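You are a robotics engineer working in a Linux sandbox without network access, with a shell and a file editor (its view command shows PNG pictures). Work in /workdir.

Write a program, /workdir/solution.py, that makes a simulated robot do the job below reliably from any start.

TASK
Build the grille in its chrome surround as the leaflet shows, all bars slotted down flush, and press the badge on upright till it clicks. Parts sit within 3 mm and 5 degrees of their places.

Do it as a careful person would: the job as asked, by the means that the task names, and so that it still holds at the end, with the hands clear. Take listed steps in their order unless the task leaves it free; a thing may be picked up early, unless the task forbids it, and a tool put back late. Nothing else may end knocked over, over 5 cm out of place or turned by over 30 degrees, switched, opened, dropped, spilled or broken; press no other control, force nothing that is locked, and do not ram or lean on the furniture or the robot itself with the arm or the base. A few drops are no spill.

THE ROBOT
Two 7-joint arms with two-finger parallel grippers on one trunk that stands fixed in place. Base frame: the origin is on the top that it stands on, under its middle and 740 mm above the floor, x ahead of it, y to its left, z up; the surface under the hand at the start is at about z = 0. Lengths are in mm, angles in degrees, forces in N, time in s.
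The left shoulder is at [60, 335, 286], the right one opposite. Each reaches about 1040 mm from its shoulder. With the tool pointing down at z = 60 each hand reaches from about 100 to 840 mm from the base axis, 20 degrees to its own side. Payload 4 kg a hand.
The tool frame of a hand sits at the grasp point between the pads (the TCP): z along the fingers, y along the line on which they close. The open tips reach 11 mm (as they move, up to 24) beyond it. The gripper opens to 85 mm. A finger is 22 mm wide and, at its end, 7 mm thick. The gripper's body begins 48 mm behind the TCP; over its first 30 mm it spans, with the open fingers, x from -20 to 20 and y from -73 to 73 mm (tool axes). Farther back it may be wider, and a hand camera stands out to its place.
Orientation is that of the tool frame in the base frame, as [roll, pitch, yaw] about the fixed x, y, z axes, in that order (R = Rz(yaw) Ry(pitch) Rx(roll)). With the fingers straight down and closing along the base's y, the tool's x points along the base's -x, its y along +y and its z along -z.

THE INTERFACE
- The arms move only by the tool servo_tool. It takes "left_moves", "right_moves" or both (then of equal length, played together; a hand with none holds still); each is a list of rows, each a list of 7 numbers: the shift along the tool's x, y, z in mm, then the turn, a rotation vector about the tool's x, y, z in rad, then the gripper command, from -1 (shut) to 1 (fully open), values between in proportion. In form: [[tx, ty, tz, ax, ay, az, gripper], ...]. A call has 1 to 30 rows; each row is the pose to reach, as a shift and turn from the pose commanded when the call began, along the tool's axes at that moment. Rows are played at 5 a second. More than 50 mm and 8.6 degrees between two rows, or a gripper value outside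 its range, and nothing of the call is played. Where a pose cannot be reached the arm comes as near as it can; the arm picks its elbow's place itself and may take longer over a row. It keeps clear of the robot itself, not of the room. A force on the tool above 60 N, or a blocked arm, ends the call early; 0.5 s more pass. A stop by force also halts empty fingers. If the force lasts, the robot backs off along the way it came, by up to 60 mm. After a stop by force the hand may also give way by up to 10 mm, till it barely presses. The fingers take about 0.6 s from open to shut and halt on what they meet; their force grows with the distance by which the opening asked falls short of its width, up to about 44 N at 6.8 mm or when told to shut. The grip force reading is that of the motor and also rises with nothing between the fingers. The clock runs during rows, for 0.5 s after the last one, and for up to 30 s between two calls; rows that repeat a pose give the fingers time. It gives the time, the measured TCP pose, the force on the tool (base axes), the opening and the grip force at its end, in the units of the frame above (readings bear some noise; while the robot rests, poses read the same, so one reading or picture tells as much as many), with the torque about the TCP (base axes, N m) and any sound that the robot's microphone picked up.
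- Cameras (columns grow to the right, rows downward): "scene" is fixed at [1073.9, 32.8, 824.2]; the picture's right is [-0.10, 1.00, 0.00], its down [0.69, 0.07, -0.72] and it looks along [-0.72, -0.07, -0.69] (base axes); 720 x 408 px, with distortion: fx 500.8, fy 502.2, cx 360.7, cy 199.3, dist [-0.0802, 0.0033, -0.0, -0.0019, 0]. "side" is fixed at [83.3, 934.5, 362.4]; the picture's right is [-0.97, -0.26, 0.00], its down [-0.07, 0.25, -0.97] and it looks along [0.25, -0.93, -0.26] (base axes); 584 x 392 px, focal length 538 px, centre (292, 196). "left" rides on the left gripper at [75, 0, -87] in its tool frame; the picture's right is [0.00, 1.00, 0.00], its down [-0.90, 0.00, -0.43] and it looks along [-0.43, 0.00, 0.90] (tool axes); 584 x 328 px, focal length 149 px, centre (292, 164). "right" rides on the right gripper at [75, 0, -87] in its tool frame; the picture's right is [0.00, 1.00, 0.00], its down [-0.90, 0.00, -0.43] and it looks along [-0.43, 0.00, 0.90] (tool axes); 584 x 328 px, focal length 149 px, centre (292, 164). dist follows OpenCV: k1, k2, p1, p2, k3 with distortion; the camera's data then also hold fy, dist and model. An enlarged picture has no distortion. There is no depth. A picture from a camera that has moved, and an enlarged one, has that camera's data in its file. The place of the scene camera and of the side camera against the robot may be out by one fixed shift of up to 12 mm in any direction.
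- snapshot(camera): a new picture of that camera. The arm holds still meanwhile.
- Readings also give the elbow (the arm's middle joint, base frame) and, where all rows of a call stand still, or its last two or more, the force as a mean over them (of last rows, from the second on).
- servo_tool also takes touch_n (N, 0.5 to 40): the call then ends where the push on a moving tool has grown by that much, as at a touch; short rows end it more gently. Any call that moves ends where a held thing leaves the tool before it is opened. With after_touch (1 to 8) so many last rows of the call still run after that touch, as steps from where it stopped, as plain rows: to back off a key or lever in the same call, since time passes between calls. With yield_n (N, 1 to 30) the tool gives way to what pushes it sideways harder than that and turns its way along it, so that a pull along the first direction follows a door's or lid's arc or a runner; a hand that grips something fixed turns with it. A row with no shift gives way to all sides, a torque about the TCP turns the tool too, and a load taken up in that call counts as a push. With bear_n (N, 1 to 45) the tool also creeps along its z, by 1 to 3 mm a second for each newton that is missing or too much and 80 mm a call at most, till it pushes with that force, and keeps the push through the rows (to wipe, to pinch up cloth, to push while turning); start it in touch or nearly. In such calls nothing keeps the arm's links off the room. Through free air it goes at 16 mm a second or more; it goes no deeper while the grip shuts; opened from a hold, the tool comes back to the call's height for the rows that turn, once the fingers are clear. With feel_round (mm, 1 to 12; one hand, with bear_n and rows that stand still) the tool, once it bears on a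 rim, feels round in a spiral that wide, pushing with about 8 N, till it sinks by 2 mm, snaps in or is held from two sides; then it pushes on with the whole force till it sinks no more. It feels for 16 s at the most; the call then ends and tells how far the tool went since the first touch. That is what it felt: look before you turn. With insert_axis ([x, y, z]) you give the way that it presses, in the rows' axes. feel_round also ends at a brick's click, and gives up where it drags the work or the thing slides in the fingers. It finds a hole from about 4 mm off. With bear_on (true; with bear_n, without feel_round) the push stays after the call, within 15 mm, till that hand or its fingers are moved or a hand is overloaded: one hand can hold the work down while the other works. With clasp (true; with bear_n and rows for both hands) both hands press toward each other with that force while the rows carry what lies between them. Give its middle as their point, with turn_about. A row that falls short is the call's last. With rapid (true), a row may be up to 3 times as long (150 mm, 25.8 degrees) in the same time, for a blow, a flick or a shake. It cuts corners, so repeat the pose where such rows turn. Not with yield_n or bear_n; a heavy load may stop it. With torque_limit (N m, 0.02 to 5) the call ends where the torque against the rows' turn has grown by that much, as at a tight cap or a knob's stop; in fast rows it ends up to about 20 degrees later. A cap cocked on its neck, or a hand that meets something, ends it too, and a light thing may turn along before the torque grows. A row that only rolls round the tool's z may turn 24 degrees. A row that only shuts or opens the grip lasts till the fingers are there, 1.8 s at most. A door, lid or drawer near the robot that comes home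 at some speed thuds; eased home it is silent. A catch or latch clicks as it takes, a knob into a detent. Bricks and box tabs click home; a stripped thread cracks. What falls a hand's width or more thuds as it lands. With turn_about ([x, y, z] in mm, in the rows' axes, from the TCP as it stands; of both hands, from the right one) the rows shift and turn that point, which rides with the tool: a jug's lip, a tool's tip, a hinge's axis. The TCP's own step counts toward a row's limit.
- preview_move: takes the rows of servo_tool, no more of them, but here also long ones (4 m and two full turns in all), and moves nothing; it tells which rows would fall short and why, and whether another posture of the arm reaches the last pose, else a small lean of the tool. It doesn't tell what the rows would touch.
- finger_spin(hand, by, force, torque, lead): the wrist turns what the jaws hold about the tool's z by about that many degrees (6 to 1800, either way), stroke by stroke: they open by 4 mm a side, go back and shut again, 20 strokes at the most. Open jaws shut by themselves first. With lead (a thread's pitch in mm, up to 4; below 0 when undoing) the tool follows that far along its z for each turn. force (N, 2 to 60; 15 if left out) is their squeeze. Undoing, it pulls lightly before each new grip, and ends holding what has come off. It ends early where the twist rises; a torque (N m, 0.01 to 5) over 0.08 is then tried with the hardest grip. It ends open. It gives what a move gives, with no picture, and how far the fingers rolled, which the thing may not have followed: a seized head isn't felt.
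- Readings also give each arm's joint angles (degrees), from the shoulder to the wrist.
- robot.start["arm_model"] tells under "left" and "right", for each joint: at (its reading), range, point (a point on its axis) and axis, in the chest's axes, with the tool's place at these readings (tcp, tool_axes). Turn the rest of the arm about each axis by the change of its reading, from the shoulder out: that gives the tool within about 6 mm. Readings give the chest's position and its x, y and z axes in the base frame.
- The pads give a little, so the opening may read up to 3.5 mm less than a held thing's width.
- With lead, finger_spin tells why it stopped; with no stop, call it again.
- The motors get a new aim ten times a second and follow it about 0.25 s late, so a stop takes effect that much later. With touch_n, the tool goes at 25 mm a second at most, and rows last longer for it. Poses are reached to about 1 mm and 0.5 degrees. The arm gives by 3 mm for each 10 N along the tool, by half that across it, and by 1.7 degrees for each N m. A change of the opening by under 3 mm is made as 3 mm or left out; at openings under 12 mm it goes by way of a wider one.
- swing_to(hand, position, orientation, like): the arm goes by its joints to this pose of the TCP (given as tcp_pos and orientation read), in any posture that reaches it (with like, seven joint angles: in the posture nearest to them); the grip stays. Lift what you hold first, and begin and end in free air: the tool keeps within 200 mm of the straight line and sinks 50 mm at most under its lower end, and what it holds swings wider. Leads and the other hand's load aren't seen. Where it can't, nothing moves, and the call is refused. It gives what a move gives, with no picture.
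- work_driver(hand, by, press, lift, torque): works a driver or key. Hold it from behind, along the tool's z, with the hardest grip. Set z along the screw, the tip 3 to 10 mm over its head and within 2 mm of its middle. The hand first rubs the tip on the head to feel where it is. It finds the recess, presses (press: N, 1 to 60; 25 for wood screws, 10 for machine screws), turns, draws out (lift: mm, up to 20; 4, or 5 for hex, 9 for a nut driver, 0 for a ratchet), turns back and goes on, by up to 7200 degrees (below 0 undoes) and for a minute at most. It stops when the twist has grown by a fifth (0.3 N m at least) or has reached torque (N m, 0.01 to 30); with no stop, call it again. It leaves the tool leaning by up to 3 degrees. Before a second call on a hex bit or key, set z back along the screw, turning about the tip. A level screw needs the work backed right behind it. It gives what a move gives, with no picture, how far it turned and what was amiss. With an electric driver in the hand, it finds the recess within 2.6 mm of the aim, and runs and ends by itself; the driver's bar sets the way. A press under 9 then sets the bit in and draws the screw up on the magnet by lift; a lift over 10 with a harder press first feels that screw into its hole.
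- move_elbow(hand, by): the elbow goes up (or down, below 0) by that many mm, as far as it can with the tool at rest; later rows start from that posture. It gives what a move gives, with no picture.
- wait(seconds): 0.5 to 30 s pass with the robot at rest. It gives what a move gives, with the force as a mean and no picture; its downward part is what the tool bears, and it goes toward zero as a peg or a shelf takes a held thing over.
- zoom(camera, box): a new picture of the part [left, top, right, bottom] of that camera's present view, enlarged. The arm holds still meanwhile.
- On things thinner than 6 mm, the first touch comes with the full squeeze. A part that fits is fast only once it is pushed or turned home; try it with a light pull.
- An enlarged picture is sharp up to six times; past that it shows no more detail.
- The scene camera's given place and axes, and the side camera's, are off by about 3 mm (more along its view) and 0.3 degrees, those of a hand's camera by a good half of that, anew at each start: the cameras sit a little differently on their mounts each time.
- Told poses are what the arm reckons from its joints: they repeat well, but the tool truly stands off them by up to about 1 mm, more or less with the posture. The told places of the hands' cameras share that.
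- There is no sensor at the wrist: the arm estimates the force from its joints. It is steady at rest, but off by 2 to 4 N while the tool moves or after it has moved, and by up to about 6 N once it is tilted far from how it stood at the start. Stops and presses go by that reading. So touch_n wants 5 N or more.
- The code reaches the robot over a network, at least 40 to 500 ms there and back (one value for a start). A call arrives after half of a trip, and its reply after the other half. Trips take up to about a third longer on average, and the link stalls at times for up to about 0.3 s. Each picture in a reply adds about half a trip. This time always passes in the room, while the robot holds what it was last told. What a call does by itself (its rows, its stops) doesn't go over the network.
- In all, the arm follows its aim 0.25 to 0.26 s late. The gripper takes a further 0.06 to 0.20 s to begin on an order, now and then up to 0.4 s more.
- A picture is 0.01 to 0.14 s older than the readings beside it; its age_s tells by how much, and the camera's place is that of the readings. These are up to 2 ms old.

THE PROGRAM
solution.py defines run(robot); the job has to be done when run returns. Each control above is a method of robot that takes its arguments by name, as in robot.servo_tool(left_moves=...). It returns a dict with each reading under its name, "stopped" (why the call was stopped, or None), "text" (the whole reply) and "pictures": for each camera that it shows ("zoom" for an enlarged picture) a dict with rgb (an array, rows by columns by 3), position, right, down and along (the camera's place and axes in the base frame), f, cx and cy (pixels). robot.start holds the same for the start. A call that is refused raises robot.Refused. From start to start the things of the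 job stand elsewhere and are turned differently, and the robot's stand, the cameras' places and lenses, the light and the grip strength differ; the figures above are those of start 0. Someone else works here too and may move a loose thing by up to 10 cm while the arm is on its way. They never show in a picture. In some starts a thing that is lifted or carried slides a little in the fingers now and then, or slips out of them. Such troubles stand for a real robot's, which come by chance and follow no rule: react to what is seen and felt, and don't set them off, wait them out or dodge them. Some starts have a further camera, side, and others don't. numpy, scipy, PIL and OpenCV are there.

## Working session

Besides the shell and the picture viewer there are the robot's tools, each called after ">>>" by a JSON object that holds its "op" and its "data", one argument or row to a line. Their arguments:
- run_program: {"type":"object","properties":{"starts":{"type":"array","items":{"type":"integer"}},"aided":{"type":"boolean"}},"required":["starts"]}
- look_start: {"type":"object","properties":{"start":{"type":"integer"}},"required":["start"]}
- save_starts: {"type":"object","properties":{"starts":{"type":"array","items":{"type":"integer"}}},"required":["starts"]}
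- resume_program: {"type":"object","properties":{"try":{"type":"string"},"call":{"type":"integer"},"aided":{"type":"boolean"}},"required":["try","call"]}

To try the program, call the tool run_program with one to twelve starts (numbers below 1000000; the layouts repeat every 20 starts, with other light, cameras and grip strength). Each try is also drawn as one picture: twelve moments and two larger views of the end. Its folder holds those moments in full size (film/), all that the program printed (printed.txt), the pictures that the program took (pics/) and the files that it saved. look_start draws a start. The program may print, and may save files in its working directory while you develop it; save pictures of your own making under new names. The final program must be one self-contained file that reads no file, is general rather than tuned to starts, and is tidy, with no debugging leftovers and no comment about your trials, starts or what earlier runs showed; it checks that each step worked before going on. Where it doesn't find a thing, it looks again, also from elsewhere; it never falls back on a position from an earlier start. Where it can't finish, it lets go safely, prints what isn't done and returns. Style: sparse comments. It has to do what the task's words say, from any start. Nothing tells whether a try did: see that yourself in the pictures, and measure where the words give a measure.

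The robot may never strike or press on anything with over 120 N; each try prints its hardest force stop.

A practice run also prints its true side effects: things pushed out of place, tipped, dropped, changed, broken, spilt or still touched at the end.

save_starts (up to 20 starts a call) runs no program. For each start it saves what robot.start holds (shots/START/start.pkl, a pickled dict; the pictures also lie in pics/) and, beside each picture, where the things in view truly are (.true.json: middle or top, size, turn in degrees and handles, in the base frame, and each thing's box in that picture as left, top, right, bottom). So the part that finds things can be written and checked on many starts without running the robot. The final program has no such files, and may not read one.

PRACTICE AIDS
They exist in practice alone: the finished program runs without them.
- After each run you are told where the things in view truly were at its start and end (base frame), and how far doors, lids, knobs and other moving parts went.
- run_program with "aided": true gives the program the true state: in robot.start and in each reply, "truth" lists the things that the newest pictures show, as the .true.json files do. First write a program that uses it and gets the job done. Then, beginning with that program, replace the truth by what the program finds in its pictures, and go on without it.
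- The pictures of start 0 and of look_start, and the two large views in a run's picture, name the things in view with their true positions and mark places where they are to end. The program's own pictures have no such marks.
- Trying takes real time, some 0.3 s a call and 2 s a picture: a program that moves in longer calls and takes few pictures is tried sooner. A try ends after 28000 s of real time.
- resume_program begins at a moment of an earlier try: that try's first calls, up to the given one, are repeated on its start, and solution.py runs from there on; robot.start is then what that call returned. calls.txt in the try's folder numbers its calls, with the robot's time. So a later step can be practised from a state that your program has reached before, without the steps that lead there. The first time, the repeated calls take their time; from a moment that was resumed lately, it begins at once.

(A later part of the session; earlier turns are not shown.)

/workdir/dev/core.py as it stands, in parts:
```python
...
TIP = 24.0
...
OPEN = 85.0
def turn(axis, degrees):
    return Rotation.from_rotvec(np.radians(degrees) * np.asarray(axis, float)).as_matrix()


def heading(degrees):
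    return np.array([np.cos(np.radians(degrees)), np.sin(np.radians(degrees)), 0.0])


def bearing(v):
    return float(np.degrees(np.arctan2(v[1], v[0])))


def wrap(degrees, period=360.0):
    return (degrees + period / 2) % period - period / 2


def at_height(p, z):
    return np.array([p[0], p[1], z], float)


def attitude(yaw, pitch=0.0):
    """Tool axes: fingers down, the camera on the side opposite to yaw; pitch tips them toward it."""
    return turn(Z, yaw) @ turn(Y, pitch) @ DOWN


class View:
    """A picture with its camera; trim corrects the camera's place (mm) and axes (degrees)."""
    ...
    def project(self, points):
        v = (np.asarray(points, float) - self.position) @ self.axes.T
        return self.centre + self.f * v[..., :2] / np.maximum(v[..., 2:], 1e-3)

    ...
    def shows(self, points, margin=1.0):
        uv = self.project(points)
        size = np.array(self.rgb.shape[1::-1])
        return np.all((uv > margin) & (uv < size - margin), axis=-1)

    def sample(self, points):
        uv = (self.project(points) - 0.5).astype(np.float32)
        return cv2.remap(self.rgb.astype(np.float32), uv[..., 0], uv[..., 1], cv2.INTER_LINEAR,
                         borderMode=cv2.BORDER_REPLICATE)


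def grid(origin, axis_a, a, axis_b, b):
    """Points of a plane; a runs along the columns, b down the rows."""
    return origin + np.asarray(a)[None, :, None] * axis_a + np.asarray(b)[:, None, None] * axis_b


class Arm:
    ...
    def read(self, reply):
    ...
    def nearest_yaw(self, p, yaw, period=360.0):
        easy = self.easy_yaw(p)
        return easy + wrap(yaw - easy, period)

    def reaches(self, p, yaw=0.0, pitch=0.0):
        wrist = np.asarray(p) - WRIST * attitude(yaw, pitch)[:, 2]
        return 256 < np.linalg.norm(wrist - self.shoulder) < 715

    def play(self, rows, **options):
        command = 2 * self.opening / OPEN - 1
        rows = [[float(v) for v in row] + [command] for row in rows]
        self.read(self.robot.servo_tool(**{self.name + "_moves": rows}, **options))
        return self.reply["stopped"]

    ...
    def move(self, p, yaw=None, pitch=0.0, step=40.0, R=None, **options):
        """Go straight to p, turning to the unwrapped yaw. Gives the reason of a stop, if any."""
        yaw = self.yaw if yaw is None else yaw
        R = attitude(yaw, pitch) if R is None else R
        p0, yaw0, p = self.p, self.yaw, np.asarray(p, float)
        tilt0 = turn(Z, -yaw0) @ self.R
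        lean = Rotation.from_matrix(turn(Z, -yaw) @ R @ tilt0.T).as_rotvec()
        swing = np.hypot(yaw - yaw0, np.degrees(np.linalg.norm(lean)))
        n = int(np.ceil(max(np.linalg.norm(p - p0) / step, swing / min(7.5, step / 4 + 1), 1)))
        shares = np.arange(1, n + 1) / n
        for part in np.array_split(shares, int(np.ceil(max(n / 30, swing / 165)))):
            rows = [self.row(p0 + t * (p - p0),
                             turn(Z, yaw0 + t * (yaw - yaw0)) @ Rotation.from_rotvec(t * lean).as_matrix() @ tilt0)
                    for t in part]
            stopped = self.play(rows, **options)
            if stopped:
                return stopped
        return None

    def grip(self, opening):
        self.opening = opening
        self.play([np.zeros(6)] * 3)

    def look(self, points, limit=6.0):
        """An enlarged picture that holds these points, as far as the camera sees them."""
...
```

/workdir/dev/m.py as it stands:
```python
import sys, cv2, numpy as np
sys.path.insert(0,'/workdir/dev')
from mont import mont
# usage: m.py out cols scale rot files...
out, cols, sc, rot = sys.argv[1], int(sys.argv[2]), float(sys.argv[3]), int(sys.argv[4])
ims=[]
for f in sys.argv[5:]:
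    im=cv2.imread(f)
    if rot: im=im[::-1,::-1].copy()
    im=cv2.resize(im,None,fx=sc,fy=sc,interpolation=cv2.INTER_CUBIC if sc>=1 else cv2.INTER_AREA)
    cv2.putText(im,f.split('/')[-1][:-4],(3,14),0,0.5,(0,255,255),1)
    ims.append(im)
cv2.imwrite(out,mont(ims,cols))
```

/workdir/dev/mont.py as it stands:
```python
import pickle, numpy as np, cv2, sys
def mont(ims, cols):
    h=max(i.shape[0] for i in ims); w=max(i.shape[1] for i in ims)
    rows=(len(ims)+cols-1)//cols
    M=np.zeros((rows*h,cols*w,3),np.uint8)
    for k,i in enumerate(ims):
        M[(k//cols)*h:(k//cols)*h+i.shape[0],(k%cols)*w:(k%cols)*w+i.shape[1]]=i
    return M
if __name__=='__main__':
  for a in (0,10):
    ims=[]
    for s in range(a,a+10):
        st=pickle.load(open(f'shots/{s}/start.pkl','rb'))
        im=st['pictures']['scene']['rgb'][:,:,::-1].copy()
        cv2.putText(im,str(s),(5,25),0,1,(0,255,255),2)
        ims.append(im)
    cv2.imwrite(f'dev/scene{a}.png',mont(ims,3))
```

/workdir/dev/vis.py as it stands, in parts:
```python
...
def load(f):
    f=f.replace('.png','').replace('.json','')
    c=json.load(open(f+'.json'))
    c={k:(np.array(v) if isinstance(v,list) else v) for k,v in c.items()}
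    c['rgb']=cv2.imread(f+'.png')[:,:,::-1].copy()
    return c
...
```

```bash
cd /workdir; cat > dev/see.py <<'E'


# The kit. The board's frame has x toward the badge's socket and y along the long bars.
BAR_HEIGHT = 24.0
RACK_TOP = 32.0
FLOOR = 14.0
SCREW_TOP = 15.0
BOARD = np.array([107.0, 223.0])
SCREWS = np.array([[-1, -1], [-1, 1], [1, -1], [1, 1]]) * [95.5, 212.0]
LONG_BARS = [(386, -18), (386, 18), (286, -54), (286, 54)]
CROSS_BARS = [(157, 22), (149, 66), (131, 110), (99, 154)]
LENGTHS = np.array([99, 131, 149, 157, 286, 386])


class Plan:
    """A view redrawn from above on the level plane z; columns run along x, rows along y."""

    def __init__(self, view, z, centre, half, pitch):
        half = np.broadcast_to(half, 2)
        self.xs = centre[0] + np.arange(-half[0], half[0], pitch)
        self.ys = centre[1] + np.arange(-half[1], half[1], pitch)
        self.z, self.pitch = z, pitch
        self.points = grid(z * Z, X, self.xs, Y, self.ys)
        self.seen = view.shows(self.points)
        self.rgb = view.sample(self.points)

    def point(self, column, row):
        return np.array([self.xs[0] + column * self.pitch, self.ys[0] + row * self.pitch, self.z])

    def balanced(self):
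        """Colours in units of the bench's grey."""
        rgb = self.rgb[self.seen][::7]
        grey = rgb[np.ptp(rgb, axis=1) < 0.3 * rgb.max(1)]
        grey = grey[grey.sum(1) <= np.percentile(grey.sum(1), 70)] if len(grey) > 50 else rgb
        return self.rgb / np.maximum(np.median(grey, axis=0), 10)


def warmth(rgb):
    return (rgb[..., 0] - rgb[..., 2]) / (rgb.sum(-1) + 0.1 * rgb.mean())


def wood_mask(plan):
    rgb = cv2.GaussianBlur(plan.balanced(), (0, 0), 1.0)
    return plan.seen & (warmth(rgb) > 0.13) & (rgb[..., 1] > 1.15 * rgb[..., 2])


class Board:
    def __init__(self, x, y, yaw):
        self.centre, self.yaw = np.array([x, y, 0.0]), yaw

    def point(self, x, y, z):
        return self.centre + turn(Z, self.yaw) @ [x, y, z]

    def local(self, points):
        return (np.asarray(points) - self.centre) @ turn(Z, self.yaw)

    def screws(self):
        return np.array([self.point(x, y, SCREW_TOP) for x, y in SCREWS])

    def covers(self, points, margin=0.0):
        return np.all(np.abs(self.local(points)[..., :2]) < BOARD + margin, axis=-1)


def find_board(view):
    """Match the wooden rim round the oval against the wood in the view."""
    plan = Plan(view, FLOOR, [380, 0], [380, 700], 3.0)
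    wood = wood_mask(plan).astype(np.float32)
    span = np.arange(-90, 91) * plan.pitch
    cells = grid(0 * Z, X, span, Y, span)
    best = (0.0, None)
    for yaw in np.arange(-88.0, 90.0, 2.0):
        u, v = np.moveaxis(np.abs(cells @ turn(Z, yaw))[..., :2], -1, 0)
        rim = (u < BOARD[0]) & (v < BOARD[1]) & (np.hypot(u / 96, v / 218) > 1)
        bare = (np.hypot(u / 80, v / 200) < 1) | ((np.maximum(u - BOARD[0], v - BOARD[1]) // 12) == 0)
        match = cv2.filter2D(wood, -1, (rim.astype(np.float32) - bare) / np.float32(rim.sum()),
                             borderType=cv2.BORDER_CONSTANT)
        _, score, _, place = cv2.minMaxLoc(match)
        if score > best[0]:
            best = (score, Board(*plan.point(*place)[:2], yaw))
    return best[1] if best[0] > 0.5 else None


def find_screw(view, guess, reach=14.0):
    """The pixel of a grey screw head on wood near the guess."""
    if not view.shows(guess, 25):
        return None
    plan = Plan(view, guess[2], guess, reach + 8, 0.25)
    warm = warmth(plan.rgb)
    radius = np.hypot(*np.mgrid[-28:29, -28:29]) * plan.pitch
    head, wood = radius < 3.2, (radius > 5.5) & (radius < 7)
    mean = [cv2.filter2D(warm, -1, (k / k.sum()).astype(np.float32)) for k in (head, wood)]
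    spread = np.sqrt(np.abs(cv2.filter2D(warm ** 2, -1, (wood / wood.sum()).astype(np.float32)) - mean[1] ** 2))
    score = (mean[1] - mean[0] - 2 * spread)[30:-30, 30:-30]
    if score.max() < 0.07:
        return None
    row, column = np.add(np.unravel_index(score.argmax(), score.shape), 30)
    rows, columns = np.indices(warm.shape)
    for _ in range(3):
        radius = np.hypot(columns - column, rows - row) * plan.pitch
        low, high = np.median(warm[radius < 2.5]), np.median(warm[(radius > 5.5) & (radius < 7)])
        weight = np.clip(2 * (high - warm) / (high - low) - 0.5, 0, 1) * (radius < 6)
        column, row = (weight * columns).sum() / weight.sum(), (weight * rows).sum() / weight.sum()
    size = np.sqrt(weight.sum() / np.pi) * plan.pitch
    return view.project(plan.point(column, row)) if 3.0 < size < 5.6 else None


class Bar:
    """A bar standing on edge, given by the middle of its top."""

    def __init__(self, top, yaw, length):
        self.top, self.yaw, self.length = np.asarray(top, float), wrap(yaw, 180), length

    def kind(self):
        return int(LENGTHS[np.abs(LENGTHS - self.length).argmin()])

    def ends(self, extra=0.0):
        return self.top + np.outer([-1, 1], heading(self.yaw)) * (self.length / 2 + extra)


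def find_bars(view, z=RACK_TOP):
    """Thin, straight, bright lines. Gives each with a flag: are both its ends in view?"""
    plan = Plan(view, z, view.position - [120, 0, 0], [380, 520], 1.0)
    grey = plan.balanced().min(-1)
    xx, yy, xy = (ndimage.gaussian_filter(grey, 1.5, order=o) for o in ((0, 2), (2, 0), (1, 1)))
    ridge = 2.25 * (np.hypot((xx - yy) / 2, xy) - (xx + yy) / 2)
    level = ndimage.gaussian_filter(grey, 1.0)
    ground = cv2.morphologyEx(level, cv2.MORPH_OPEN, np.ones((13, 13), np.uint8))
    inside = ndimage.binary_erosion(plan.seen, iterations=4)
    mask = inside & (ridge > 0.12) & (ridge > 0.6 * ndimage.maximum_filter(ridge, 3)) & (level > 1.35 * ground) & (ground < 1.9)
    points, strength = plan.points[mask][:, :2], ridge[mask]
    direction = np.degrees(0.5 * np.arctan2(2 * xy, xx - yy))[mask]
    votes = np.zeros((180, 1800))
    for angle in range(180):
        near = np.abs(wrap(direction - angle, 180)) < 12
        offset = points[near] @ heading(angle + 90)[:2]
        votes[angle] = np.bincount(np.clip(offset + 900.5, 0, 1799).astype(int), np.minimum(strength[near], 0.5), 1800)
    votes = ndimage.uniform_filter1d(votes, 3, axis=1)
    peaks = np.argwhere((votes == ndimage.maximum_filter(votes, (3, 5))) & (votes > 4))
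    free, bars = np.ones(len(points), bool), []
    for angle, offset in sorted(peaks.tolist(), key=lambda peak: -votes[tuple(peak)])[:150]:
        along, middle = heading(angle)[:2], (offset - 900) * heading(angle + 90)[:2]
        run = None
        for _ in range(3):
            across = (points - middle) @ [-along[1], along[0]]
            near = np.flatnonzero(free & (np.abs(across) < 2) & (np.abs(wrap(direction - bearing(along), 180)) < 25))
            near = near[np.argsort(points[near] @ along)]
            run = max(np.split(near, np.flatnonzero(np.diff(points[near] @ along) > 13) + 1), key=len)
            if len(run) < 40:
                break
            middle = np.average(points[run], axis=0, weights=strength[run] ** 2)
            along = np.linalg.svd((points[run] - middle) * strength[run, None], full_matrices=False)[2][0]
        if len(run) < 40:
            continue
        s = (points[run] - middle) @ along
        bar = Bar(at_height(middle + along * (s.max() + s.min()) / 2, z), bearing(along), np.ptp(s))
        if bar.length > 50 and len(np.unique(s.astype(int))) > 0.7 * bar.length:
            free &= (np.abs((points - middle) @ [-along[1], along[0]]) > 9) | (np.abs((points - bar.top[:2]) @ along) > bar.length / 2 + 6)
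            bars.append((bar, bool(view.shows(bar.ends(12), 4).all())))
    return bars
E
cat > dev/lib.py <<'E'
import sys,json,glob,time
sys.path.insert(0,'/workdir/dev')
from vis import load
from mont import mont
exec(open('/workdir/dev/core.py').read()+open('/workdir/dev/see.py').read())
np.set_printoptions(precision=2,suppress=True,linewidth=160)
def pics(d): return sorted(f for f in glob.glob(d+'/pics/*.png') if '/000_' not in f)
def truth(s):
    import pickle
    th={}
    for f in glob.glob(f'/workdir/shots/{s%20}/pics/*.true.json'):
        for t in json.load(open(f))['things']: th[(t['name'],tuple(t['centre']))]=t
    return list(th.values())
E
cat > dev/t5.py <<'E'
from lib import *
for s in (1,2,3,4,5,9,12,17):
    F=pics(f'runs/006_start{s}'); T=[t for t in truth(s) if 'bar' in t['name']]
    t0=time.time();b=find_board(View(load(F[5])));b2=find_board(View(load(F[2])))
    print('==',s,[(x.centre,x.yaw) if x else None for x in (b,b2)],round(time.time()-t0,1))
    for f in F[:2]+F[3:5]:
        o=[]
        for bar,whole in find_bars(View(load(f))):
            if b.covers(bar.top): continue
            t=min(T,key=lambda t:np.linalg.norm(t['centre'][:2]-bar.top[:2]));d=np.linalg.norm(t['centre'][:2]-bar.top[:2])
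            if not whole: o.append('p')
            elif d<10: o.append('%d%+d(%d,%d)'%(t['size'][0],bar.length-t['size'][0],d,bar.yaw-t['yaw']))
            else: o.append('X%d@%d,%d'%(bar.length,*bar.top[:2]))
        print('  ',' '.join(o))
E
python3 dev/t5.py
```

```text
== 1 [(array([288., -49.,   0.]), np.float64(0.0)), (array([285., -49.,   0.]), np.float64(0.0))] 1.4
   157+0(2,0) 149-1(2,0) 131+0(2,0) p 99+0(1,0) X124@507,126
   157+0(2,0) 149-1(2,0) 131+0(3,0) p 99+2(2,0) p p p
   X149@511,-171 p p p p p X111@537,-111 X92@550,-109
   p p 286+0(2,0) 286+0(2,0)
== 2 [(array([ 336., -100.,    0.]), np.float64(0.0)), (array([ 333., -100.,    0.]), np.float64(0.0))] 1.3
   157+0(2,0) p 131+0(2,0) 99+0(3,0) p
   157+2(1,0) p 149+0(2,0) p 131+6(0,0) p 99+0(2,0) 99+4(1,0)
   p p p p X120@554,-292 X53@553,-181 X77@589,-254 X78@569,-303 X86@686,-239
   p p p p
== 3 [(array([ 336., -151.,    0.]), np.float64(0.0)), (array([ 339., -148.,    0.]), np.float64(0.0))] 1.3
   p p p p p
   149+3(4,0) 99+2(2,0) 157+2(4,0) 157+2(2,0) 149+1(2,0) 131+2(3,0) 99+1(4,0) 131+2(2,0)
   p p 286+0(1,0) p X121@553,-271 X57@554,-158 X73@588,-230 X99@685,-200
   p p p p
== 4 [(array([336.,   2.,   0.]), np.float64(0.0)), (array([339.,   2.,   0.]), np.float64(0.0))] 1.3
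   157+0(2,0) 149+0(2,0) 131+0(2,0) X128@558,127 99+3(4,0) p X50@616,96
   157+0(2,0) 149+0(2,0) 131+0(2,0) p 99+0(2,0) p p
   p p p p X141@566,-169 p
   p p p p
== 5 [(array([336.,  50.,   0.]), np.float64(0.0)), (array([339.,  50.,   0.]), np.float64(0.0))] 1.3
   X128@566,207 p 157+0(2,0) 149+0(2,0) 131+0(2,0) 99+0(2,0) p p X79@571,31 X60@628,197 p
   157+0(2,0) 149-1(2,0) 131+0(3,0) 99+0(1,0) p p
   p p 286+3(1,0) 286+3(0,0) p
   p p p p
== 9 [(array([282., -49.,   0.]), np.float64(0.0)), (array([285., -49.,   0.]), np.float64(0.0))] 1.3
   157+0(0,0) 149+0(0,0) 131+0(1,0) 99+0(0,0) p
   157+0(0,0) 149+0(0,0) 131+0(1,0) p p 99+2(1,0) p p
   p p X151@505,-176 p p X113@531,-117 X97@544,-111 p
   p p p p
== 12 [(array([ 336., -100.,    0.]), np.float64(0.0)), (array([336., -97.,   0.]), np.float64(0.0))] 1.3
   157+0(2,0) 149+0(1,0) 131+1(2,0) X132@559,54 99+0(1,0) p p
   157+0(2,0) 149+0(1,0) 131+0(1,0) 99+0(1,0) p p p
   p p p p X121@560,-236 X55@565,-122
   p p p p
== 17 [(array([339., -97.,   0.]), np.float64(0.0)), (array([ 339., -100.,    0.]), np.float64(0.0))] 1.2
   157+3(2,0) 149+1(1,0) 131+2(2,0) 99+4(2,0) p p
   157+2(2,0) 149+2(2,0) 131+1(2,0) 99+2(2,0) p p p p
   X123@556,-272 p p X65@567,-154 p p X75@592,-232 X86@688,-223
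   p p 286+0(3,0) 286+0(3,0)
```

```bash
cd /workdir; python3 - <<'E'
s=open('dev/core.py').read()
s=s.replace('''        shares = np.arange(1, n + 1) / n
        for part in np.array_split(shares, int(np.ceil(max(n / 30, swing / 165)))):
''','''        shares = np.arange(1, n + 1) / n
        if not options:
            shares = np.r_[shares[:-1], 1 - np.array([0.45, 0.12, 0, 0]) / n]
        for part in np.array_split(shares, int(np.ceil(max(len(shares) / 30, swing / 140)))):
''')
s=s.replace('''    def grip(self, opening):''','''    def settle(self, p, yaw, pitch=0.0, R=None):
        R = attitude(yaw, pitch) if R is None else R
        for _ in range(3):
            error = self.row(p, R)
            if np.linalg.norm(error[:3]) < 0.4 and np.abs(np.degrees(error[3:])).max() < 0.16:
                break
            self.play([error] * 2)

    def grip(self, opening):''')
open('dev/core.py','w').write(s)
E
cat >> dev/see.py <<'E'


def edge(s, values, level):
    """Where a profile that starts above the level first falls through it."""
    below = np.flatnonzero(values < level)
    if len(below) == 0 or below[0] == 0:
        return None
    i = below[0]
    return s[i - 1] + (s[i] - s[i - 1]) * (values[i - 1] - level) / (values[i - 1] - values[i])


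def trace_top(view, origin, along, first, last, reach=8.0):
    """Points on the middle of a bar's bright top, between two distances along a guessed line."""
    across = np.cross(Z, along)
    s, t = np.arange(first, last, 0.5), np.arange(-reach - 5, reach + 5.01, 0.1)
    points = grid(origin, across, t, along, s)
    grey = view.sample(points).min(-1)
    grey[~view.shows(points).all(1)] = 0
    found = []
    for k in range(0, len(s) - 5, 6):
        profile = grey[k:k + 6].mean(0)
        core = ndimage.uniform_filter1d(profile, 25)
        score = core[40:-40] - np.maximum(core[:-80], core[80:])
        i = score.argmax() + 40
        if score.max() > 0.15 * core[i] + 4:
            sides = [edge(t[i::d], profile[i::d], (core[i] + profile[i::d][:45].min()) / 2) for d in (-1, 1)]
            if None not in sides and 1.8 < sides[1] - sides[0] < 5.5:
                found.append(origin + s[k:k + 6].mean() * along + np.mean(sides) * across)
    return found


def fit_line(points, along):
    """A level line through the points, stray ones left out: a point on it and its direction."""
    points = np.array(points)
    if len(points) < 4:
        return None
    middle, across = np.median(points, axis=0), np.cross(Z, along)
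    s, t = (points - middle) @ along, (points - middle) @ across
    i, j = np.triu_indices(len(s), 1)
    far = np.abs(s[i] - s[j]) > 0.25 * np.ptp(s)
    slope = np.median((t[i] - t[j])[far] / (s[i] - s[j])[far])
    good = np.abs(t - slope * s - np.median(t - slope * s)) < 0.5
    if good.sum() < max(4, 0.5 * len(s)):
        return None
    slope, offset = np.polyfit(s[good], t[good], 1)
    return middle + offset * across, (along + slope * across) / np.hypot(1, slope)


def find_end(view, guess, outward, reach=14.0):
    """How far beyond the guess the bright top ends."""
    s = np.arange(-reach - 8, reach + 8, 0.1)
    points = grid(guess, np.cross(Z, outward), np.linspace(-0.8, 0.8, 5), outward, s)
    profile = view.sample(points).min(-1).mean(1)
    mean = ndimage.uniform_filter1d(profile, 40)
    drop = (mean[:-60] - mean[60:]) * view.shows(points[:, 2])[60:] * view.shows(points[:, 2])[:-60]
    i = drop[20:-20].argmax() + 50
    high, low = mean[i - 30], mean[i + 30]
    if high < 1.25 * low + 4:
        return None
    return edge(s[i - 30:], profile[i - 30:], (high + low) / 2)


def measure_bar(views, guess):
    """Refine a bar from views that hold its first and its last end."""
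    along, half = heading(guess.yaw), guess.length / 2
    span = min(half, 90)
    line = fit_line(trace_top(views[0], guess.top, along, 6 - half, span - half)
                    + trace_top(views[-1], guess.top, along, half - span, half - 6), along)
    if line is None:
        return None
    along = line[1]
    middle = line[0] + along * ((guess.top - line[0]) @ along)
    back, ahead = (find_end(view, middle + d * half * along, d * along) for view, d in ((views[0], -1), (views[-1], 1)))
    if back is None or ahead is None:
        return None
    return Bar(middle + along * (ahead - back) / 2, bearing(along), guess.length + back + ahead)


def calibrate(sightings, board):
    """The camera's trim and the board's place that best explain sightings of the screws."""
    def misfit(x):
        screws = Board(*x[6:9]).screws() + x[9] * Z
        errors = []
        for picture, index, pixel in sightings:
            view = View(picture, x[:6])
            errors += list((view.project(screws[index]) - pixel) * np.linalg.norm(screws[index] - view.position) / view.f)
        return np.r_[np.array(errors) / 0.2, x[:3] / 2, x[3:6] / 0.17, x[9] / 0.5]

    fit = least_squares(misfit, np.r_[np.zeros(6), board.centre[:2], board.yaw, 0], loss="soft_l1")
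    return fit.x[:6], Board(*fit.x[6:9]), 0.2 * np.abs(fit.fun[:-7]).max()
E
cat > dev/e2.py <<'E'


def run(robot):
    L, R = Arm(robot, 'left'), Arm(robot, 'right')
    def park(A):
        A.move(at_height(A.p, max(A.p[2], 250)))
        p = [400, 500*A.side, 300]
        A.move(p, A.nearest_yaw(p, 180))
    for A in (L, R):
        A.move(at_height(A.p, 330)); park(A)
    R.move([330, -50, 320], -180)
    board = find_board(R.look([[520, -50, 30], [100, -50, 30]]))
    for A in (R, L):
        sight = []
        for x, y, z, yaw, idx in ((-30, 0, 170, 180, (0, 1, 2, 3)), (0, -95, 170, 90, (0, 2)), (0, 245, 170, 90, (1, 3)), (0, -115, 70, 90, (0, 2))):
            A.move(board.point(x, y*A.side, z), A.side*yaw)
            for i in idx:
                if A.side < 0 and yaw == 90: i ^= 1
                v = A.look(board.screws()[i]); px = find_screw(v, board.screws()[i])
                if px is not None: sight.append((v.picture, i, px))
        A.trim, A.board, err = calibrate(sight, board)
        print(A.name, len(sight), A.trim, A.board.centre, A.board.yaw, err)
        _pk.dump([({k: v for k, v in p.items() if k != 'rgb'}, i, px) for p, i, px in sight], open(A.name+'_sight.pkl', 'wb'))
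        park(A)
    T = robot.start['truth']; T = T['things'] if isinstance(T, dict) else T
    bars = [Bar(at_height(t['centre'], 32), t['yaw'], t['size'][0]) for t in T if 'bar' in t['name']]
    jobs = [(n, x, 0, 90) for n, x in LONG_BARS] + [(n, 0, y*d, 0) for n, y in CROSS_BARS for d in (-1, 1)]
    last = R
    for n, x, y, ang in jobs:
        bar = min((b for b in bars if b.kind() == n), key=lambda b: b.top[0]); bars.remove(bar)
        opts = [(R, 0)] if n > 200 else [(L, 0), (R, 0)] + [(L, -a) for a in range(4, 30, 2)]
        A, pitch = next((A, a) for A, a in opts if A.reaches(bar.top+[0, 0, 6], bar.yaw+180, a))
        if A is not last: park(last)
        last = A
        yaw = A.nearest_yaw(bar.top, bar.yaw+180)
        al = heading(bar.yaw)
        A.move(at_height(A.p, 250))
        A.move(at_height(bar.top+al*(15 if n > 200 else -60), 250), yaw)
        if n > 200: views = [A.look([e, e-d*100*al]) for e, d in zip(bar.ends(20), (-1, 1))]
        else: views = [A.look(bar.ends(20))]
        m = measure_bar(views, bar)
        print('bar', n, A.name, pitch, m.top-bar.top, round(m.yaw-bar.yaw, 2), round(m.length, 2))
        yaw = A.nearest_yaw(m.top, m.yaw+180)
        depth = 18 if pitch == 0 else 14
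        def tcp(top, yaw): return top - 9*Z - attitude(yaw, pitch)[:, 2]*(TIP-depth+9)
        A.grip(22)
        A.move(tcp(m.top, yaw)+40*Z, yaw, pitch)
        A.move(tcp(m.top, yaw), yaw, pitch, step=5, touch_n=10)
        A.settle(tcp(m.top, yaw), yaw, pitch)
        A.grip(0)
        def peek():
            al = -heading(A.yaw); top = A.p + 9*Z + A.R[:, 2]*(TIP-depth+9)
            A.look([top+al*5, top+al*min(n/2+12, 120)])
        peek()
        A.move(A.p+20*Z, yaw, pitch, step=10)
        A.move(A.p+40*Z, yaw, pitch, step=20)
        goal = A.board.point(x, y, FLOOR+BAR_HEIGHT)
        gy = A.nearest_yaw(goal, A.board.yaw+ang+180, 180 if ang else 360)
        if ang: A.move(A.board.point(0, -100, A.p[2]), gy, pitch, step=25)
        A.move(at_height(tcp(goal, gy), A.p[2]), gy, pitch, step=25)
        A.move(tcp(goal, gy)+32*Z, gy, pitch, step=10)
        A.settle(tcp(goal, gy)+32*Z, gy, pitch)
        peek()
        for dz in (22, 14, 6, -3):
            st = A.move(tcp(goal, gy)+dz*Z, gy, pitch, step=2, touch_n=12)
            if st: break
        print('   placed', A.p-tcp(goal, gy), A.force, st)
        A.grip(15)
        A.move(A.p+50*Z, gy, pitch, step=15)
        A.grip(OPEN)
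    park(last)
    R.move(board.point(-30, 0, 170), -180)
    R.look([board.point(0, -220, 38), board.point(0, 220, 38)])
    park(R)
E
cat dev/core.py dev/see.py dev/e2.py dev/debug.py > solution.py
```

```text
(no output)
```

>>> {"op": "run_program", "data": {
  "starts": [0],
  "aided": true
}}

```text
start 0: the program crashed; ended at 291 s after 161 calls; force stops 1, the hardest at 64 N; side effects: grille badge block was pushed out of place; grille cross3 is still touched; picture: runs/007_start0/film.png
truly, at the start (base frame, mm): long grille bar middle [461.0, -306.0, 20.0], turned 0.0 degrees; long grille bar middle [461.0, -339.0, 20.0], turned 0.0 degrees; long grille bar middle [461.0, -372.0, 20.0], turned 0.0 degrees; long grille bar middle [461.0, -405.0, 20.0], turned 0.0 degrees; grille cross bar middle [257.0, 369.0, 20.0], turned -20.0 degrees; grille cross bar middle [246.0, 338.0, 20.0], turned -20.0 degrees; grille cross bar middle [234.0, 307.0, 20.0], turned -20.0 degrees; grille cross bar middle [223.0, 276.0, 20.0], turned -20.0 degrees; grille cross bar middle [522.0, 347.0, 20.0], turned 12.0 degrees; grille cross bar middle [528.0, 315.0, 20.0], turned 12.0 degrees; grille cross bar middle [535.0, 282.0, 20.0], turned 12.0 degrees; grille cross bar middle [542.0, 250.0, 20.0], turned 12.0 degrees; grille badge middle [497.0, 109.0, 11.0], turned -145.0 degrees; drilled block middle [505.0, -170.0, 9.0], turned -90.0 degrees; slotted block middle [461.0, -355.0, 9.0], turned 0.0 degrees; grille leaflet middle [646.0, -3.0, 133.0], turned -89.0 degrees
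truly, at the end (base frame, mm): long grille bar middle [281.0, 0.0, 28.0], turned 90.0 degrees; long grille bar middle [344.0, -2.0, 58.0], turned 81.0 degrees; long grille bar middle [392.0, -2.0, 53.0], turned 89.0 degrees; long grille bar middle [364.0, -2.0, 57.0], turned 87.0 degrees; grille cross bar middle [257.0, 369.0, 20.0], turned -20.0 degrees; grille cross bar middle [246.0, 338.0, 20.0], turned -20.0 degrees; grille cross bar middle [304.0, -16.0, 63.0], turned 55.0 degrees; grille cross bar middle [223.0, 276.0, 20.0], turned -20.0 degrees; grille cross bar middle [495.0, 409.0, 20.0], turned 32.0 degrees; grille cross bar middle [514.0, 382.0, 20.0], turned 31.0 degrees; grille cross bar middle [530.0, 353.0, 20.0], turned 32.0 degrees; grille cross bar middle [549.0, 326.0, 24.0], turned 31.0 degrees; grille badge middle [475.0, 122.0, 10.0], turned -92.0 degrees; drilled block middle [482.0, -134.0, 9.0], turned -47.0 degrees; grille leaflet middle [505.0, 229.0, 58.0], turned -107.0 degrees; slotted block middle [521.0, 367.0, 9.0], turned 32.0 degrees
right 10 [ 3.53  0.8  -0.26  0.08  0.08 -0.05] [335.01   0.34   0.  ] -0.01765914827834781 1.3948234329990024
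left 10 [ 1.27  1.07  2.3  -0.09  0.06  0.21] [335.08  -0.85   0.  ] -0.10889447932069143 1.9917902808816237
bar 386 right 0 [-0.13  0.21  0.  ] 0.4 385.75
   placed [ 0.39 -0.54 28.4 ] [0.  1.  3.6] stopped in row 4 (right hand): the force on the tool changed by as much as was asked; the commanded pose now lies on the row's line, as far along as the tool got
bar 386 right 0 [0.23 0.65 0.  ] 0.42 386.18
   placed [ 0.39 -0.73 25.  ] [-1.1 -0.7 10.3] stopped in row 6 (right hand): the force on the tool changed by as much as was asked; the commanded pose now lies on the row's line, as far along as the tool got
bar 286 right 0 [-0.64  0.81  0.  ] 0.41 285.96
   placed [-0.61 -0.35  1.8 ] [ 0.7 -3.5  3. ] stopped in row 6 (right hand): the force on the tool changed by as much as was asked; the commanded pose now lies on the row's line, as far along as the tool got
bar 286 right 0 [0.12 0.66 0.  ] 0.41 285.85
   placed [ 1.19 -0.22 24.3 ] [ 1.2 -2.5  1.5] stopped in row 6 (right hand): the force on the tool changed by as much as was asked; the commanded pose now lies on the row's line, as far along as the tool got
bar 157 right 0 [-0.18  0.43  0.  ] -0.17 157.37
Traceback (most recent call last):
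  File "solution.py", line 516, in run
    _run(_Log(robot))
    ~~~~^^^^^^^^^^^^^
  File "solution.py", line 477, in run
    A.settle(tcp(goal, gy)+32*Z, gy, pitch)
    ~~~~~~~~^^^^^^^^^^^^^^^^^^^^^^^^^^^^^^^
  File "solution.py", line 149, in settle
    self.play([error] * 2)
    ~~~~~~~~~^^^^^^^^^^^^^
  File "solution.py", line 116, in play
    self.read(self.robot.servo_tool(**{self.name + "_moves": rows}, **options))
              ~~~~~~~~~~~~~~~~~~~~~^^^^^^^^^^^^^^^^^^^^^^^^^^^^^^^^^^^^^^^^^^^
  File "solution.py", line 500, in call
    r = fn(**kw); s.n += 1
Refused: row 1 steps farther than a row can; nothing moved
```

View /workdir/runs/007_start0/film.png

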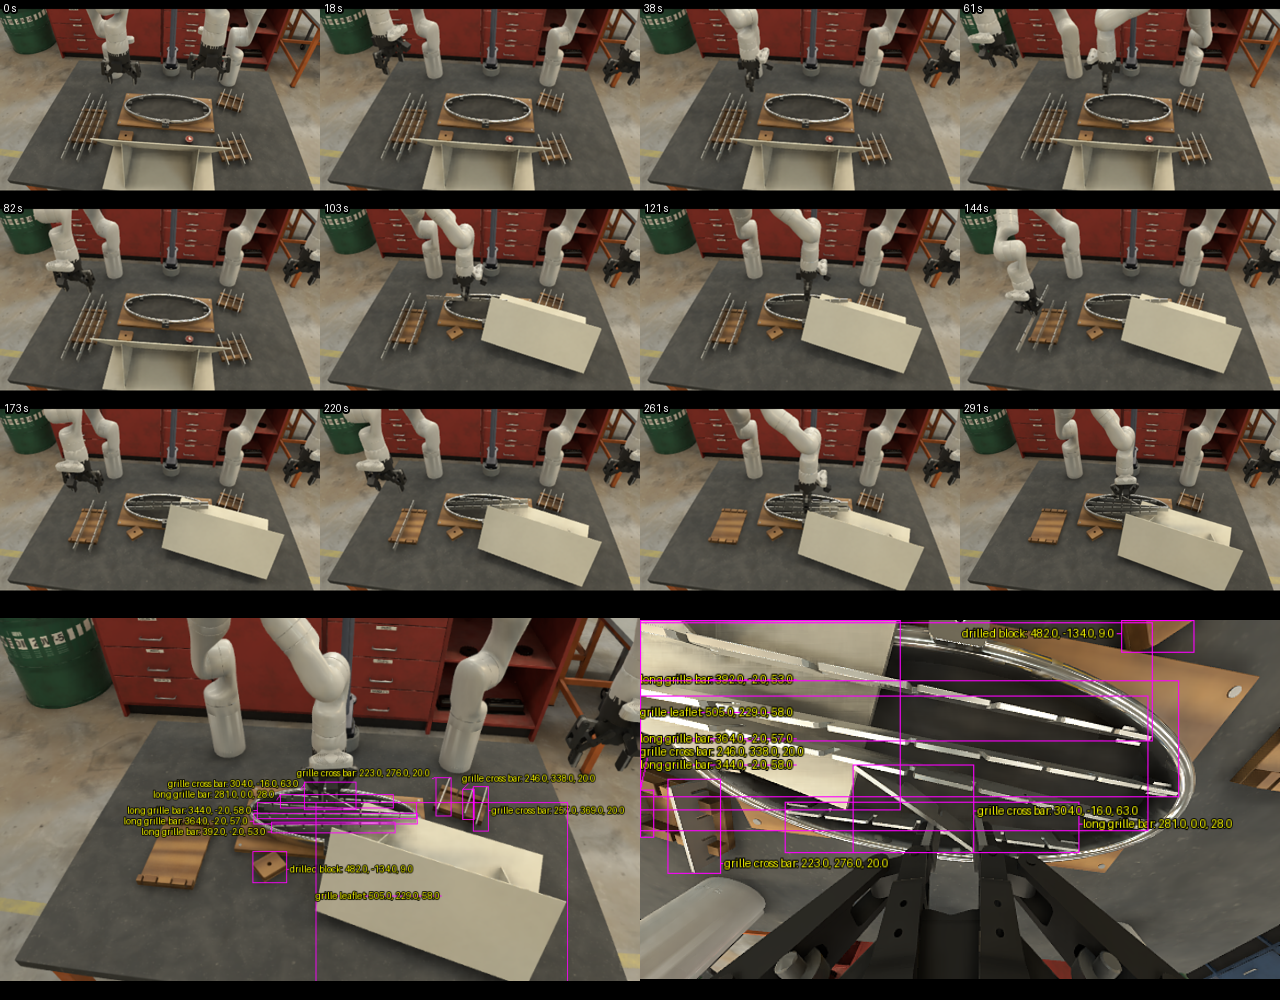

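```bash
cd /workdir; sed -n '38,200p' runs/007_start0/log.txt | sed 's/the force on the tool changed.*got/TOUCH/' | cut -c1-210 | awk 'NR<34 || NR>128'
```

```text
27 servo 54.7 l p[306.0, 4.8, 170.8] o[180.0, 0.2, 0.0] F[-0.9, 0.0, -1.3] w85.2 g0.0 j[33, 25, -27, 105, 14, 53, -66]   
28 zoom left
    T leafl [646.0, -3.0, 133.0] L420 y-89 t0
29 zoom left
    T leafl [646.0, -3.0, 133.0] L420 y-89 t0
30 zoom left
    T leafl [646.0, -3.0, 133.0] L420 y-89 t0
31 zoom left
    T leafl [646.0, -3.0, 133.0] L420 y-89 t0
32 servo 60.6 l p[335.3, -89.9, 170.2] o[-179.9, 0.0, -89.9] F[-1.6, 0.4, -1.4] w85.2 g0.0 j[30, 42, -47, 86, 32, 66, 7]   
33 zoom left
    T leafl [646.0, -3.0, 133.0] L420 y-89 t0
34 zoom left
    T leafl [646.0, -3.0, 133.0] L420 y-89 t0
35 servo 64.8 l p[337.6, 249.7, 169.9] o[-179.8, 0.1, -89.9] F[-1.6, 0.5, -0.8] w85.2 g0.1 j[-35, 19, -63, 125, 23, 49, 48]   
36 zoom left
    T 
37 zoom left
    T 
38 servo 69.2 l p[333.8, -109.8, 70.6] o[179.9, -0.2, -90.3] F[-0.9, -0.7, -1.6] w85.2 g0.0 j[35, 50, -41, 89, 38, 55, 3]   
39 zoom left
    T leafl [646.0, -3.0, 133.0] L420 y-89 t0
40 zoom left
    T leafl [646.0, -3.0, 133.0] L420 y-89 t0
41 servo 72.6 l p[334.1, -109.8, 250.3] o[180.0, 0.0, -90.3] F[-2.1, 0.2, -1.3] w85.2 g0.0 j[33, 39, -48, 74, 28, 79, 11]   
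42 servo 77.2 l p[399.5, 500.0, 300.2] o[179.9, 0.0, -0.1] F[-1.2, -0.3, -0.7] w85.2 g0.0 j[-43, 12, -20, 95, 4, 74, 23]   
43 servo 79.1 r p[399.2, -499.9, 249.7] o[-179.9, 0.0, -0.1] F[1.5, 0.6, 0.3] w85.2 g0.0 j[-55, 17, -36, 102, 11, 65, 16]   
44 servo 81.5 r p[476.0, -338.9, 249.4] o[179.9, 0.1, -0.1] F[2.2, 0.0, -0.1] w85.2 g0.1 j[-29, 22, -39, 95, 15, 68, -13]   
45 zoom right
    T 
46 zoom right
    T 
47 servo 84.5 r p[476.0, -339.1, 249.5] o[179.9, 0.1, -0.1] F[2.2, -0.1, -0.1] w22.0 g0.0 j[-29, 22, -39, 95, 15, 68, -13]   
131 zoom right
    T long  [316.0, -1.0, 55.0] L386 y90 t8; long  [350.0, -2.0, 54.0] L386 y91 t8; cross [548.0, 325.0, 22.0] L149 y31 t3; badge [475.0, 122.0, 10.0] L35 y-92 t38
132 servo 236.0 r p[461.8, -370.7, 58.0] o[179.8, 0.0, 0.6] F[0.1, -2.0, -1.0] w2.8 g39.1 j[-25, 38, -28, 113, 30, 36, -22]   
133 servo 237.8 r p[461.7, -370.5, 97.9] o[-179.8, -0.1, 0.2] F[1.0, -0.8, -2.1] w2.8 g39.1 j[-28, 34, -32, 111, 25, 42, -18]   
134 servo 241.9 r p[336.4, -100.4, 98.2] o[179.9, 0.3, 89.1] F[5.4, -3.6, -0.5] w3.2 g38.5 j[3, 37, -54, 118, 43, 46, 6]   
135 servo 244.3 r p[385.4, 1.5, 97.3] o[180.0, -0.2, 90.9] F[2.3, -2.3, -0.7] w2.8 g39.3 j[14, 47, -52, 99, 43, 56, 8]   
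136 servo 246.3 r p[388.7, 0.6, 77.0] o[180.0, -0.5, 90.3] F[0.3, -2.3, 1.3] w3.2 g39.1 j[15, 48, -50, 100, 45, 53, 7]   
137 servo 247.5 r p[389.2, -0.1, 76.2] o[180.0, 0.0, 90.1] F[0.3, -2.4, 1.0] w3.2 g39.1 j[15, 49, -49, 99, 45, 54, 7]   
138 servo 248.7 r p[388.7, 0.3, 75.7] o[-180.0, 0.0, 89.9] F[0.4, -2.1, 0.8] w3.2 g38.4 j[15, 49, -49, 99, 45, 54, 7]   
139 servo 249.9 r p[388.9, 0.6, 75.8] o[-180.0, 0.0, 89.9] F[0.4, -1.8, 0.7] w3.2 g39.2 j[15, 49, -49, 99, 45, 54, 7]   
140 zoom right
    T long  [326.0, -2.0, 54.0] L386 y87 t8; long  [389.0, 0.0, 58.0] L286 y90 t1; long  [361.0, -1.0, 53.0] L386 y87 t8; cross [514.0, 382.0, 21.0] L157 y31 t1; cross [548.0, 325.0, 22.0] L149 y31 t3; badge [4
141 servo 252.2 r p[389.8, 0.3, 70.6] o[179.9, -0.2, 89.7] F[-0.1, -1.5, 8.3] w2.8 g38.9 j[16, 49, -49, 100, 45, 53, 6] {'touch_n': 12}  
142 servo 254.2 r p[390.2, 0.1, 68.3] o[-179.9, 0.5, 89.6] F[1.2, -2.5, 1.5] w2.8 g39.3 j[16, 49, -48, 99, 45, 54, 6] {'touch_n': 12} stopped in row 6 (right hand): TOUCH"]
143 servo 256.3 r p[390.3, -0.2, 68.2] o[-179.9, 0.4, 89.5] F[1.8, -1.1, -2.5] w14.8 g0.1 j[16, 49, -48, 99, 45, 53, 6]   
144 servo 258.5 r p[390.0, 0.3, 117.2] o[-180.0, 0.4, 90.5] F[2.4, -0.3, -1.2] w14.8 g0.0 j[14, 45, -52, 97, 41, 59, 11]   
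145 servo 260.5 r p[389.9, 0.2, 116.9] o[-180.0, 0.4, 90.5] F[2.4, -0.4, -1.3] w85.2 g0.0 j[14, 45, -52, 97, 41, 59, 10]   
146 servo 262.7 r p[390.0, 0.5, 249.9] o[-179.9, 0.0, 90.5] F[2.4, 0.0, -0.8] w85.2 g0.0 j[11, 36, -59, 85, 31, 77, 18]   
147 servo 267.1 r p[177.6, 327.2, 250.6] o[179.8, 0.1, -19.9] F[-0.2, -0.7, -0.4] w85.2 g0.1 j[76, 60, -23, 21, 20, 101, -104]   
148 zoom right
    T long  [326.0, -2.0, 54.0] L386 y87 t8; long  [391.0, -1.0, 52.0] L286 y89 t10; long  [362.0, -2.0, 54.0] L386 y87 t8; cross [514.0, 382.0, 20.0] L157 y31 t1; cross [549.0, 325.0, 22.0] L149 y31 t3; badge 
149 servo 269.9 r p[177.7, 327.2, 250.9] o[179.8, 0.2, -19.9] F[-0.2, -0.7, -0.4] w22.0 g0.0 j[76, 60, -23, 21, 20, 101, -104]   
150 servo 272.3 r p[235.0, 307.7, 78.0] o[-179.8, -0.2, -20.5] F[1.5, -0.2, -2.2] w22.0 g0.0 j[66, 62, -24, 49, 22, 72, -106]   
151 servo 274.9 r p[234.2, 308.0, 38.2] o[-180.0, 0.2, -20.0] F[1.1, -1.3, -0.4] w22.0 g0.1 j[66, 65, -23, 51, 23, 68, -106] {'touch_n': 10}  
152 servo 276.1 r p[232.7, 307.0, 38.4] o[-179.8, -0.2, -20.0] F[1.4, -2.0, -1.1] w22.0 g0.1 j[66, 65, -23, 52, 23, 67, -106]   
153 servo 277.3 r p[233.7, 308.1, 37.5] o[180.0, 0.2, -20.5] F[2.3, -2.8, -1.0] w22.0 g0.0 j[66, 65, -23, 51, 22, 68, -106]   
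154 servo 278.5 r p[233.7, 306.9, 38.5] o[-179.8, -0.2, -20.0] F[3.1, -2.4, -0.7] w22.0 g0.0 j[66, 65, -23, 51, 23, 67, -106]   
155 servo 280.3 r p[233.9, 306.9, 38.3] o[-179.8, -0.2, -20.0] F[3.1, -2.4, -0.7] w2.8 g39.1 j[66, 65, -23, 51, 23, 67, -106]   
156 zoom right
    T long  [326.0, -2.0, 54.0] L386 y87 t8; long  [391.0, -1.0, 52.0] L286 y89 t10; long  [362.0, -2.0, 54.0] L386 y87 t8; cross [514.0, 382.0, 20.0] L157 y31 t1; cross [549.0, 325.0, 22.0] L149 y31 t3; badge 
157 servo 282.6 r p[234.3, 307.6, 57.8] o[179.6, 0.0, -20.0] F[1.8, -2.1, -0.2] w2.8 g39.1 j[66, 64, -25, 49, 23, 71, -106]   
158 servo 284.4 r p[234.7, 306.9, 98.3] o[-180.0, 0.2, -20.5] F[1.6, -1.0, -0.4] w2.8 g38.9 j[66, 61, -25, 48, 22, 74, -105]   
159 servo 288.7 r p[311.7, -5.6, 98.8] o[-177.8, 1.9, 7.7] F[-33.1, 22.5, 2.5] w28.5 g43.5 j[24, 36, -38, 110, 28, 44, -69]   
160 servo 290.5 r p[304.7, -16.0, 81.1] o[-178.7, 1.0, 8.8] F[-18.4, 4.7, -1.2] w26.8 g43.4 j[26, 36, -36, 113, 30, 40, -71]  stopped in row 6 (right hand): the force on the tool passed its limit at 64 N (the r
```

```bash
cd /workdir; cat > dev/t6.py <<'E'
from lib import *
import pickle
def fit(S,free):
    def mis(x):
        sc=np.array([Board(*x[6:9]).point(a,b,15+x[9]) for a,b in np.sign(SCREWS)*x[10:12]])
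        e=[]
        for p,i,px in S:
            v=View(dict(p,rgb=None),x[:6]); v.f=v.f*(1+x[12]/100)
            e+=list((v.project(sc[i])-px)*np.linalg.norm(sc[i]-v.position)/v.f)
        return np.r_[np.array(e)/.2,x[:3]/2,x[3:6]/.17,x[9]/1,x[12]/free]
    r=least_squares(mis,np.r_[np.zeros(6),335,0,0,0,95.5,212,0])
    print(r.x); print(np.round(.2*r.fun[:-8],1))
for h in ('right','left'):
    S=pickle.load(open(f'runs/007_start0/{h}_sight.pkl','rb'))
    for fr in (1e-3,2): fit(S,fr)
E
python3 dev/t6.py; F=($(ls runs/007_start0/pics/*.png | grep -v 000_)); echo ${#F[@]}; python3 dev/m.py dev/a.png 3 1 0 ${F[@]:9:1} ${F[@]:21:4} ${F[@]:31:2} ${F[@]:37:2}
```

```text
[  3.7    0.72  -0.97   0.07   0.08  -0.05 335.16   0.14  -0.01  -0.35  95.9  212.8   -0.  ]
[ 0.2  0.  -0.1  0.  -0.1 -0.   0.1  0.  -0.1 -0.2 -0.1 -0.2 -0.1 -0.1  0.1  0.1  0.1  0.1  0.   0.2]
[  3.73   0.77  -0.5    0.08   0.08  -0.05 335.2    0.11  -0.02  -0.23  95.83 212.76  -0.24]
[ 0.  -0.  -0.  -0.1 -0.1 -0.   0.1  0.  -0.  -0.1 -0.1 -0.1 -0.  -0.   0.   0.1 -0.   0.   0.2  0.1]
[  0.97   1.06   0.89  -0.11   0.07   0.22 335.34  -0.64  -0.11   0.15  96.04 213.08  -0.  ]
[ 0.  -0.   0.   0.1  0.   0.  -0.1 -0.   0.2 -0.1  0.1  0.1  0.2  0.1 -0.2 -0.1 -0.3  0.   0.  -0.1]
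[  0.95   1.06   1.1   -0.11   0.07   0.22 335.36  -0.62  -0.11   0.16  96.01 213.06  -0.1 ]
[-0.  -0.1  0.1  0.   0.   0.1 -0.1 -0.   0.1 -0.   0.2  0.1  0.1  0.1 -0.1 -0.1 -0.2 -0.  -0.  -0.1]
39
```

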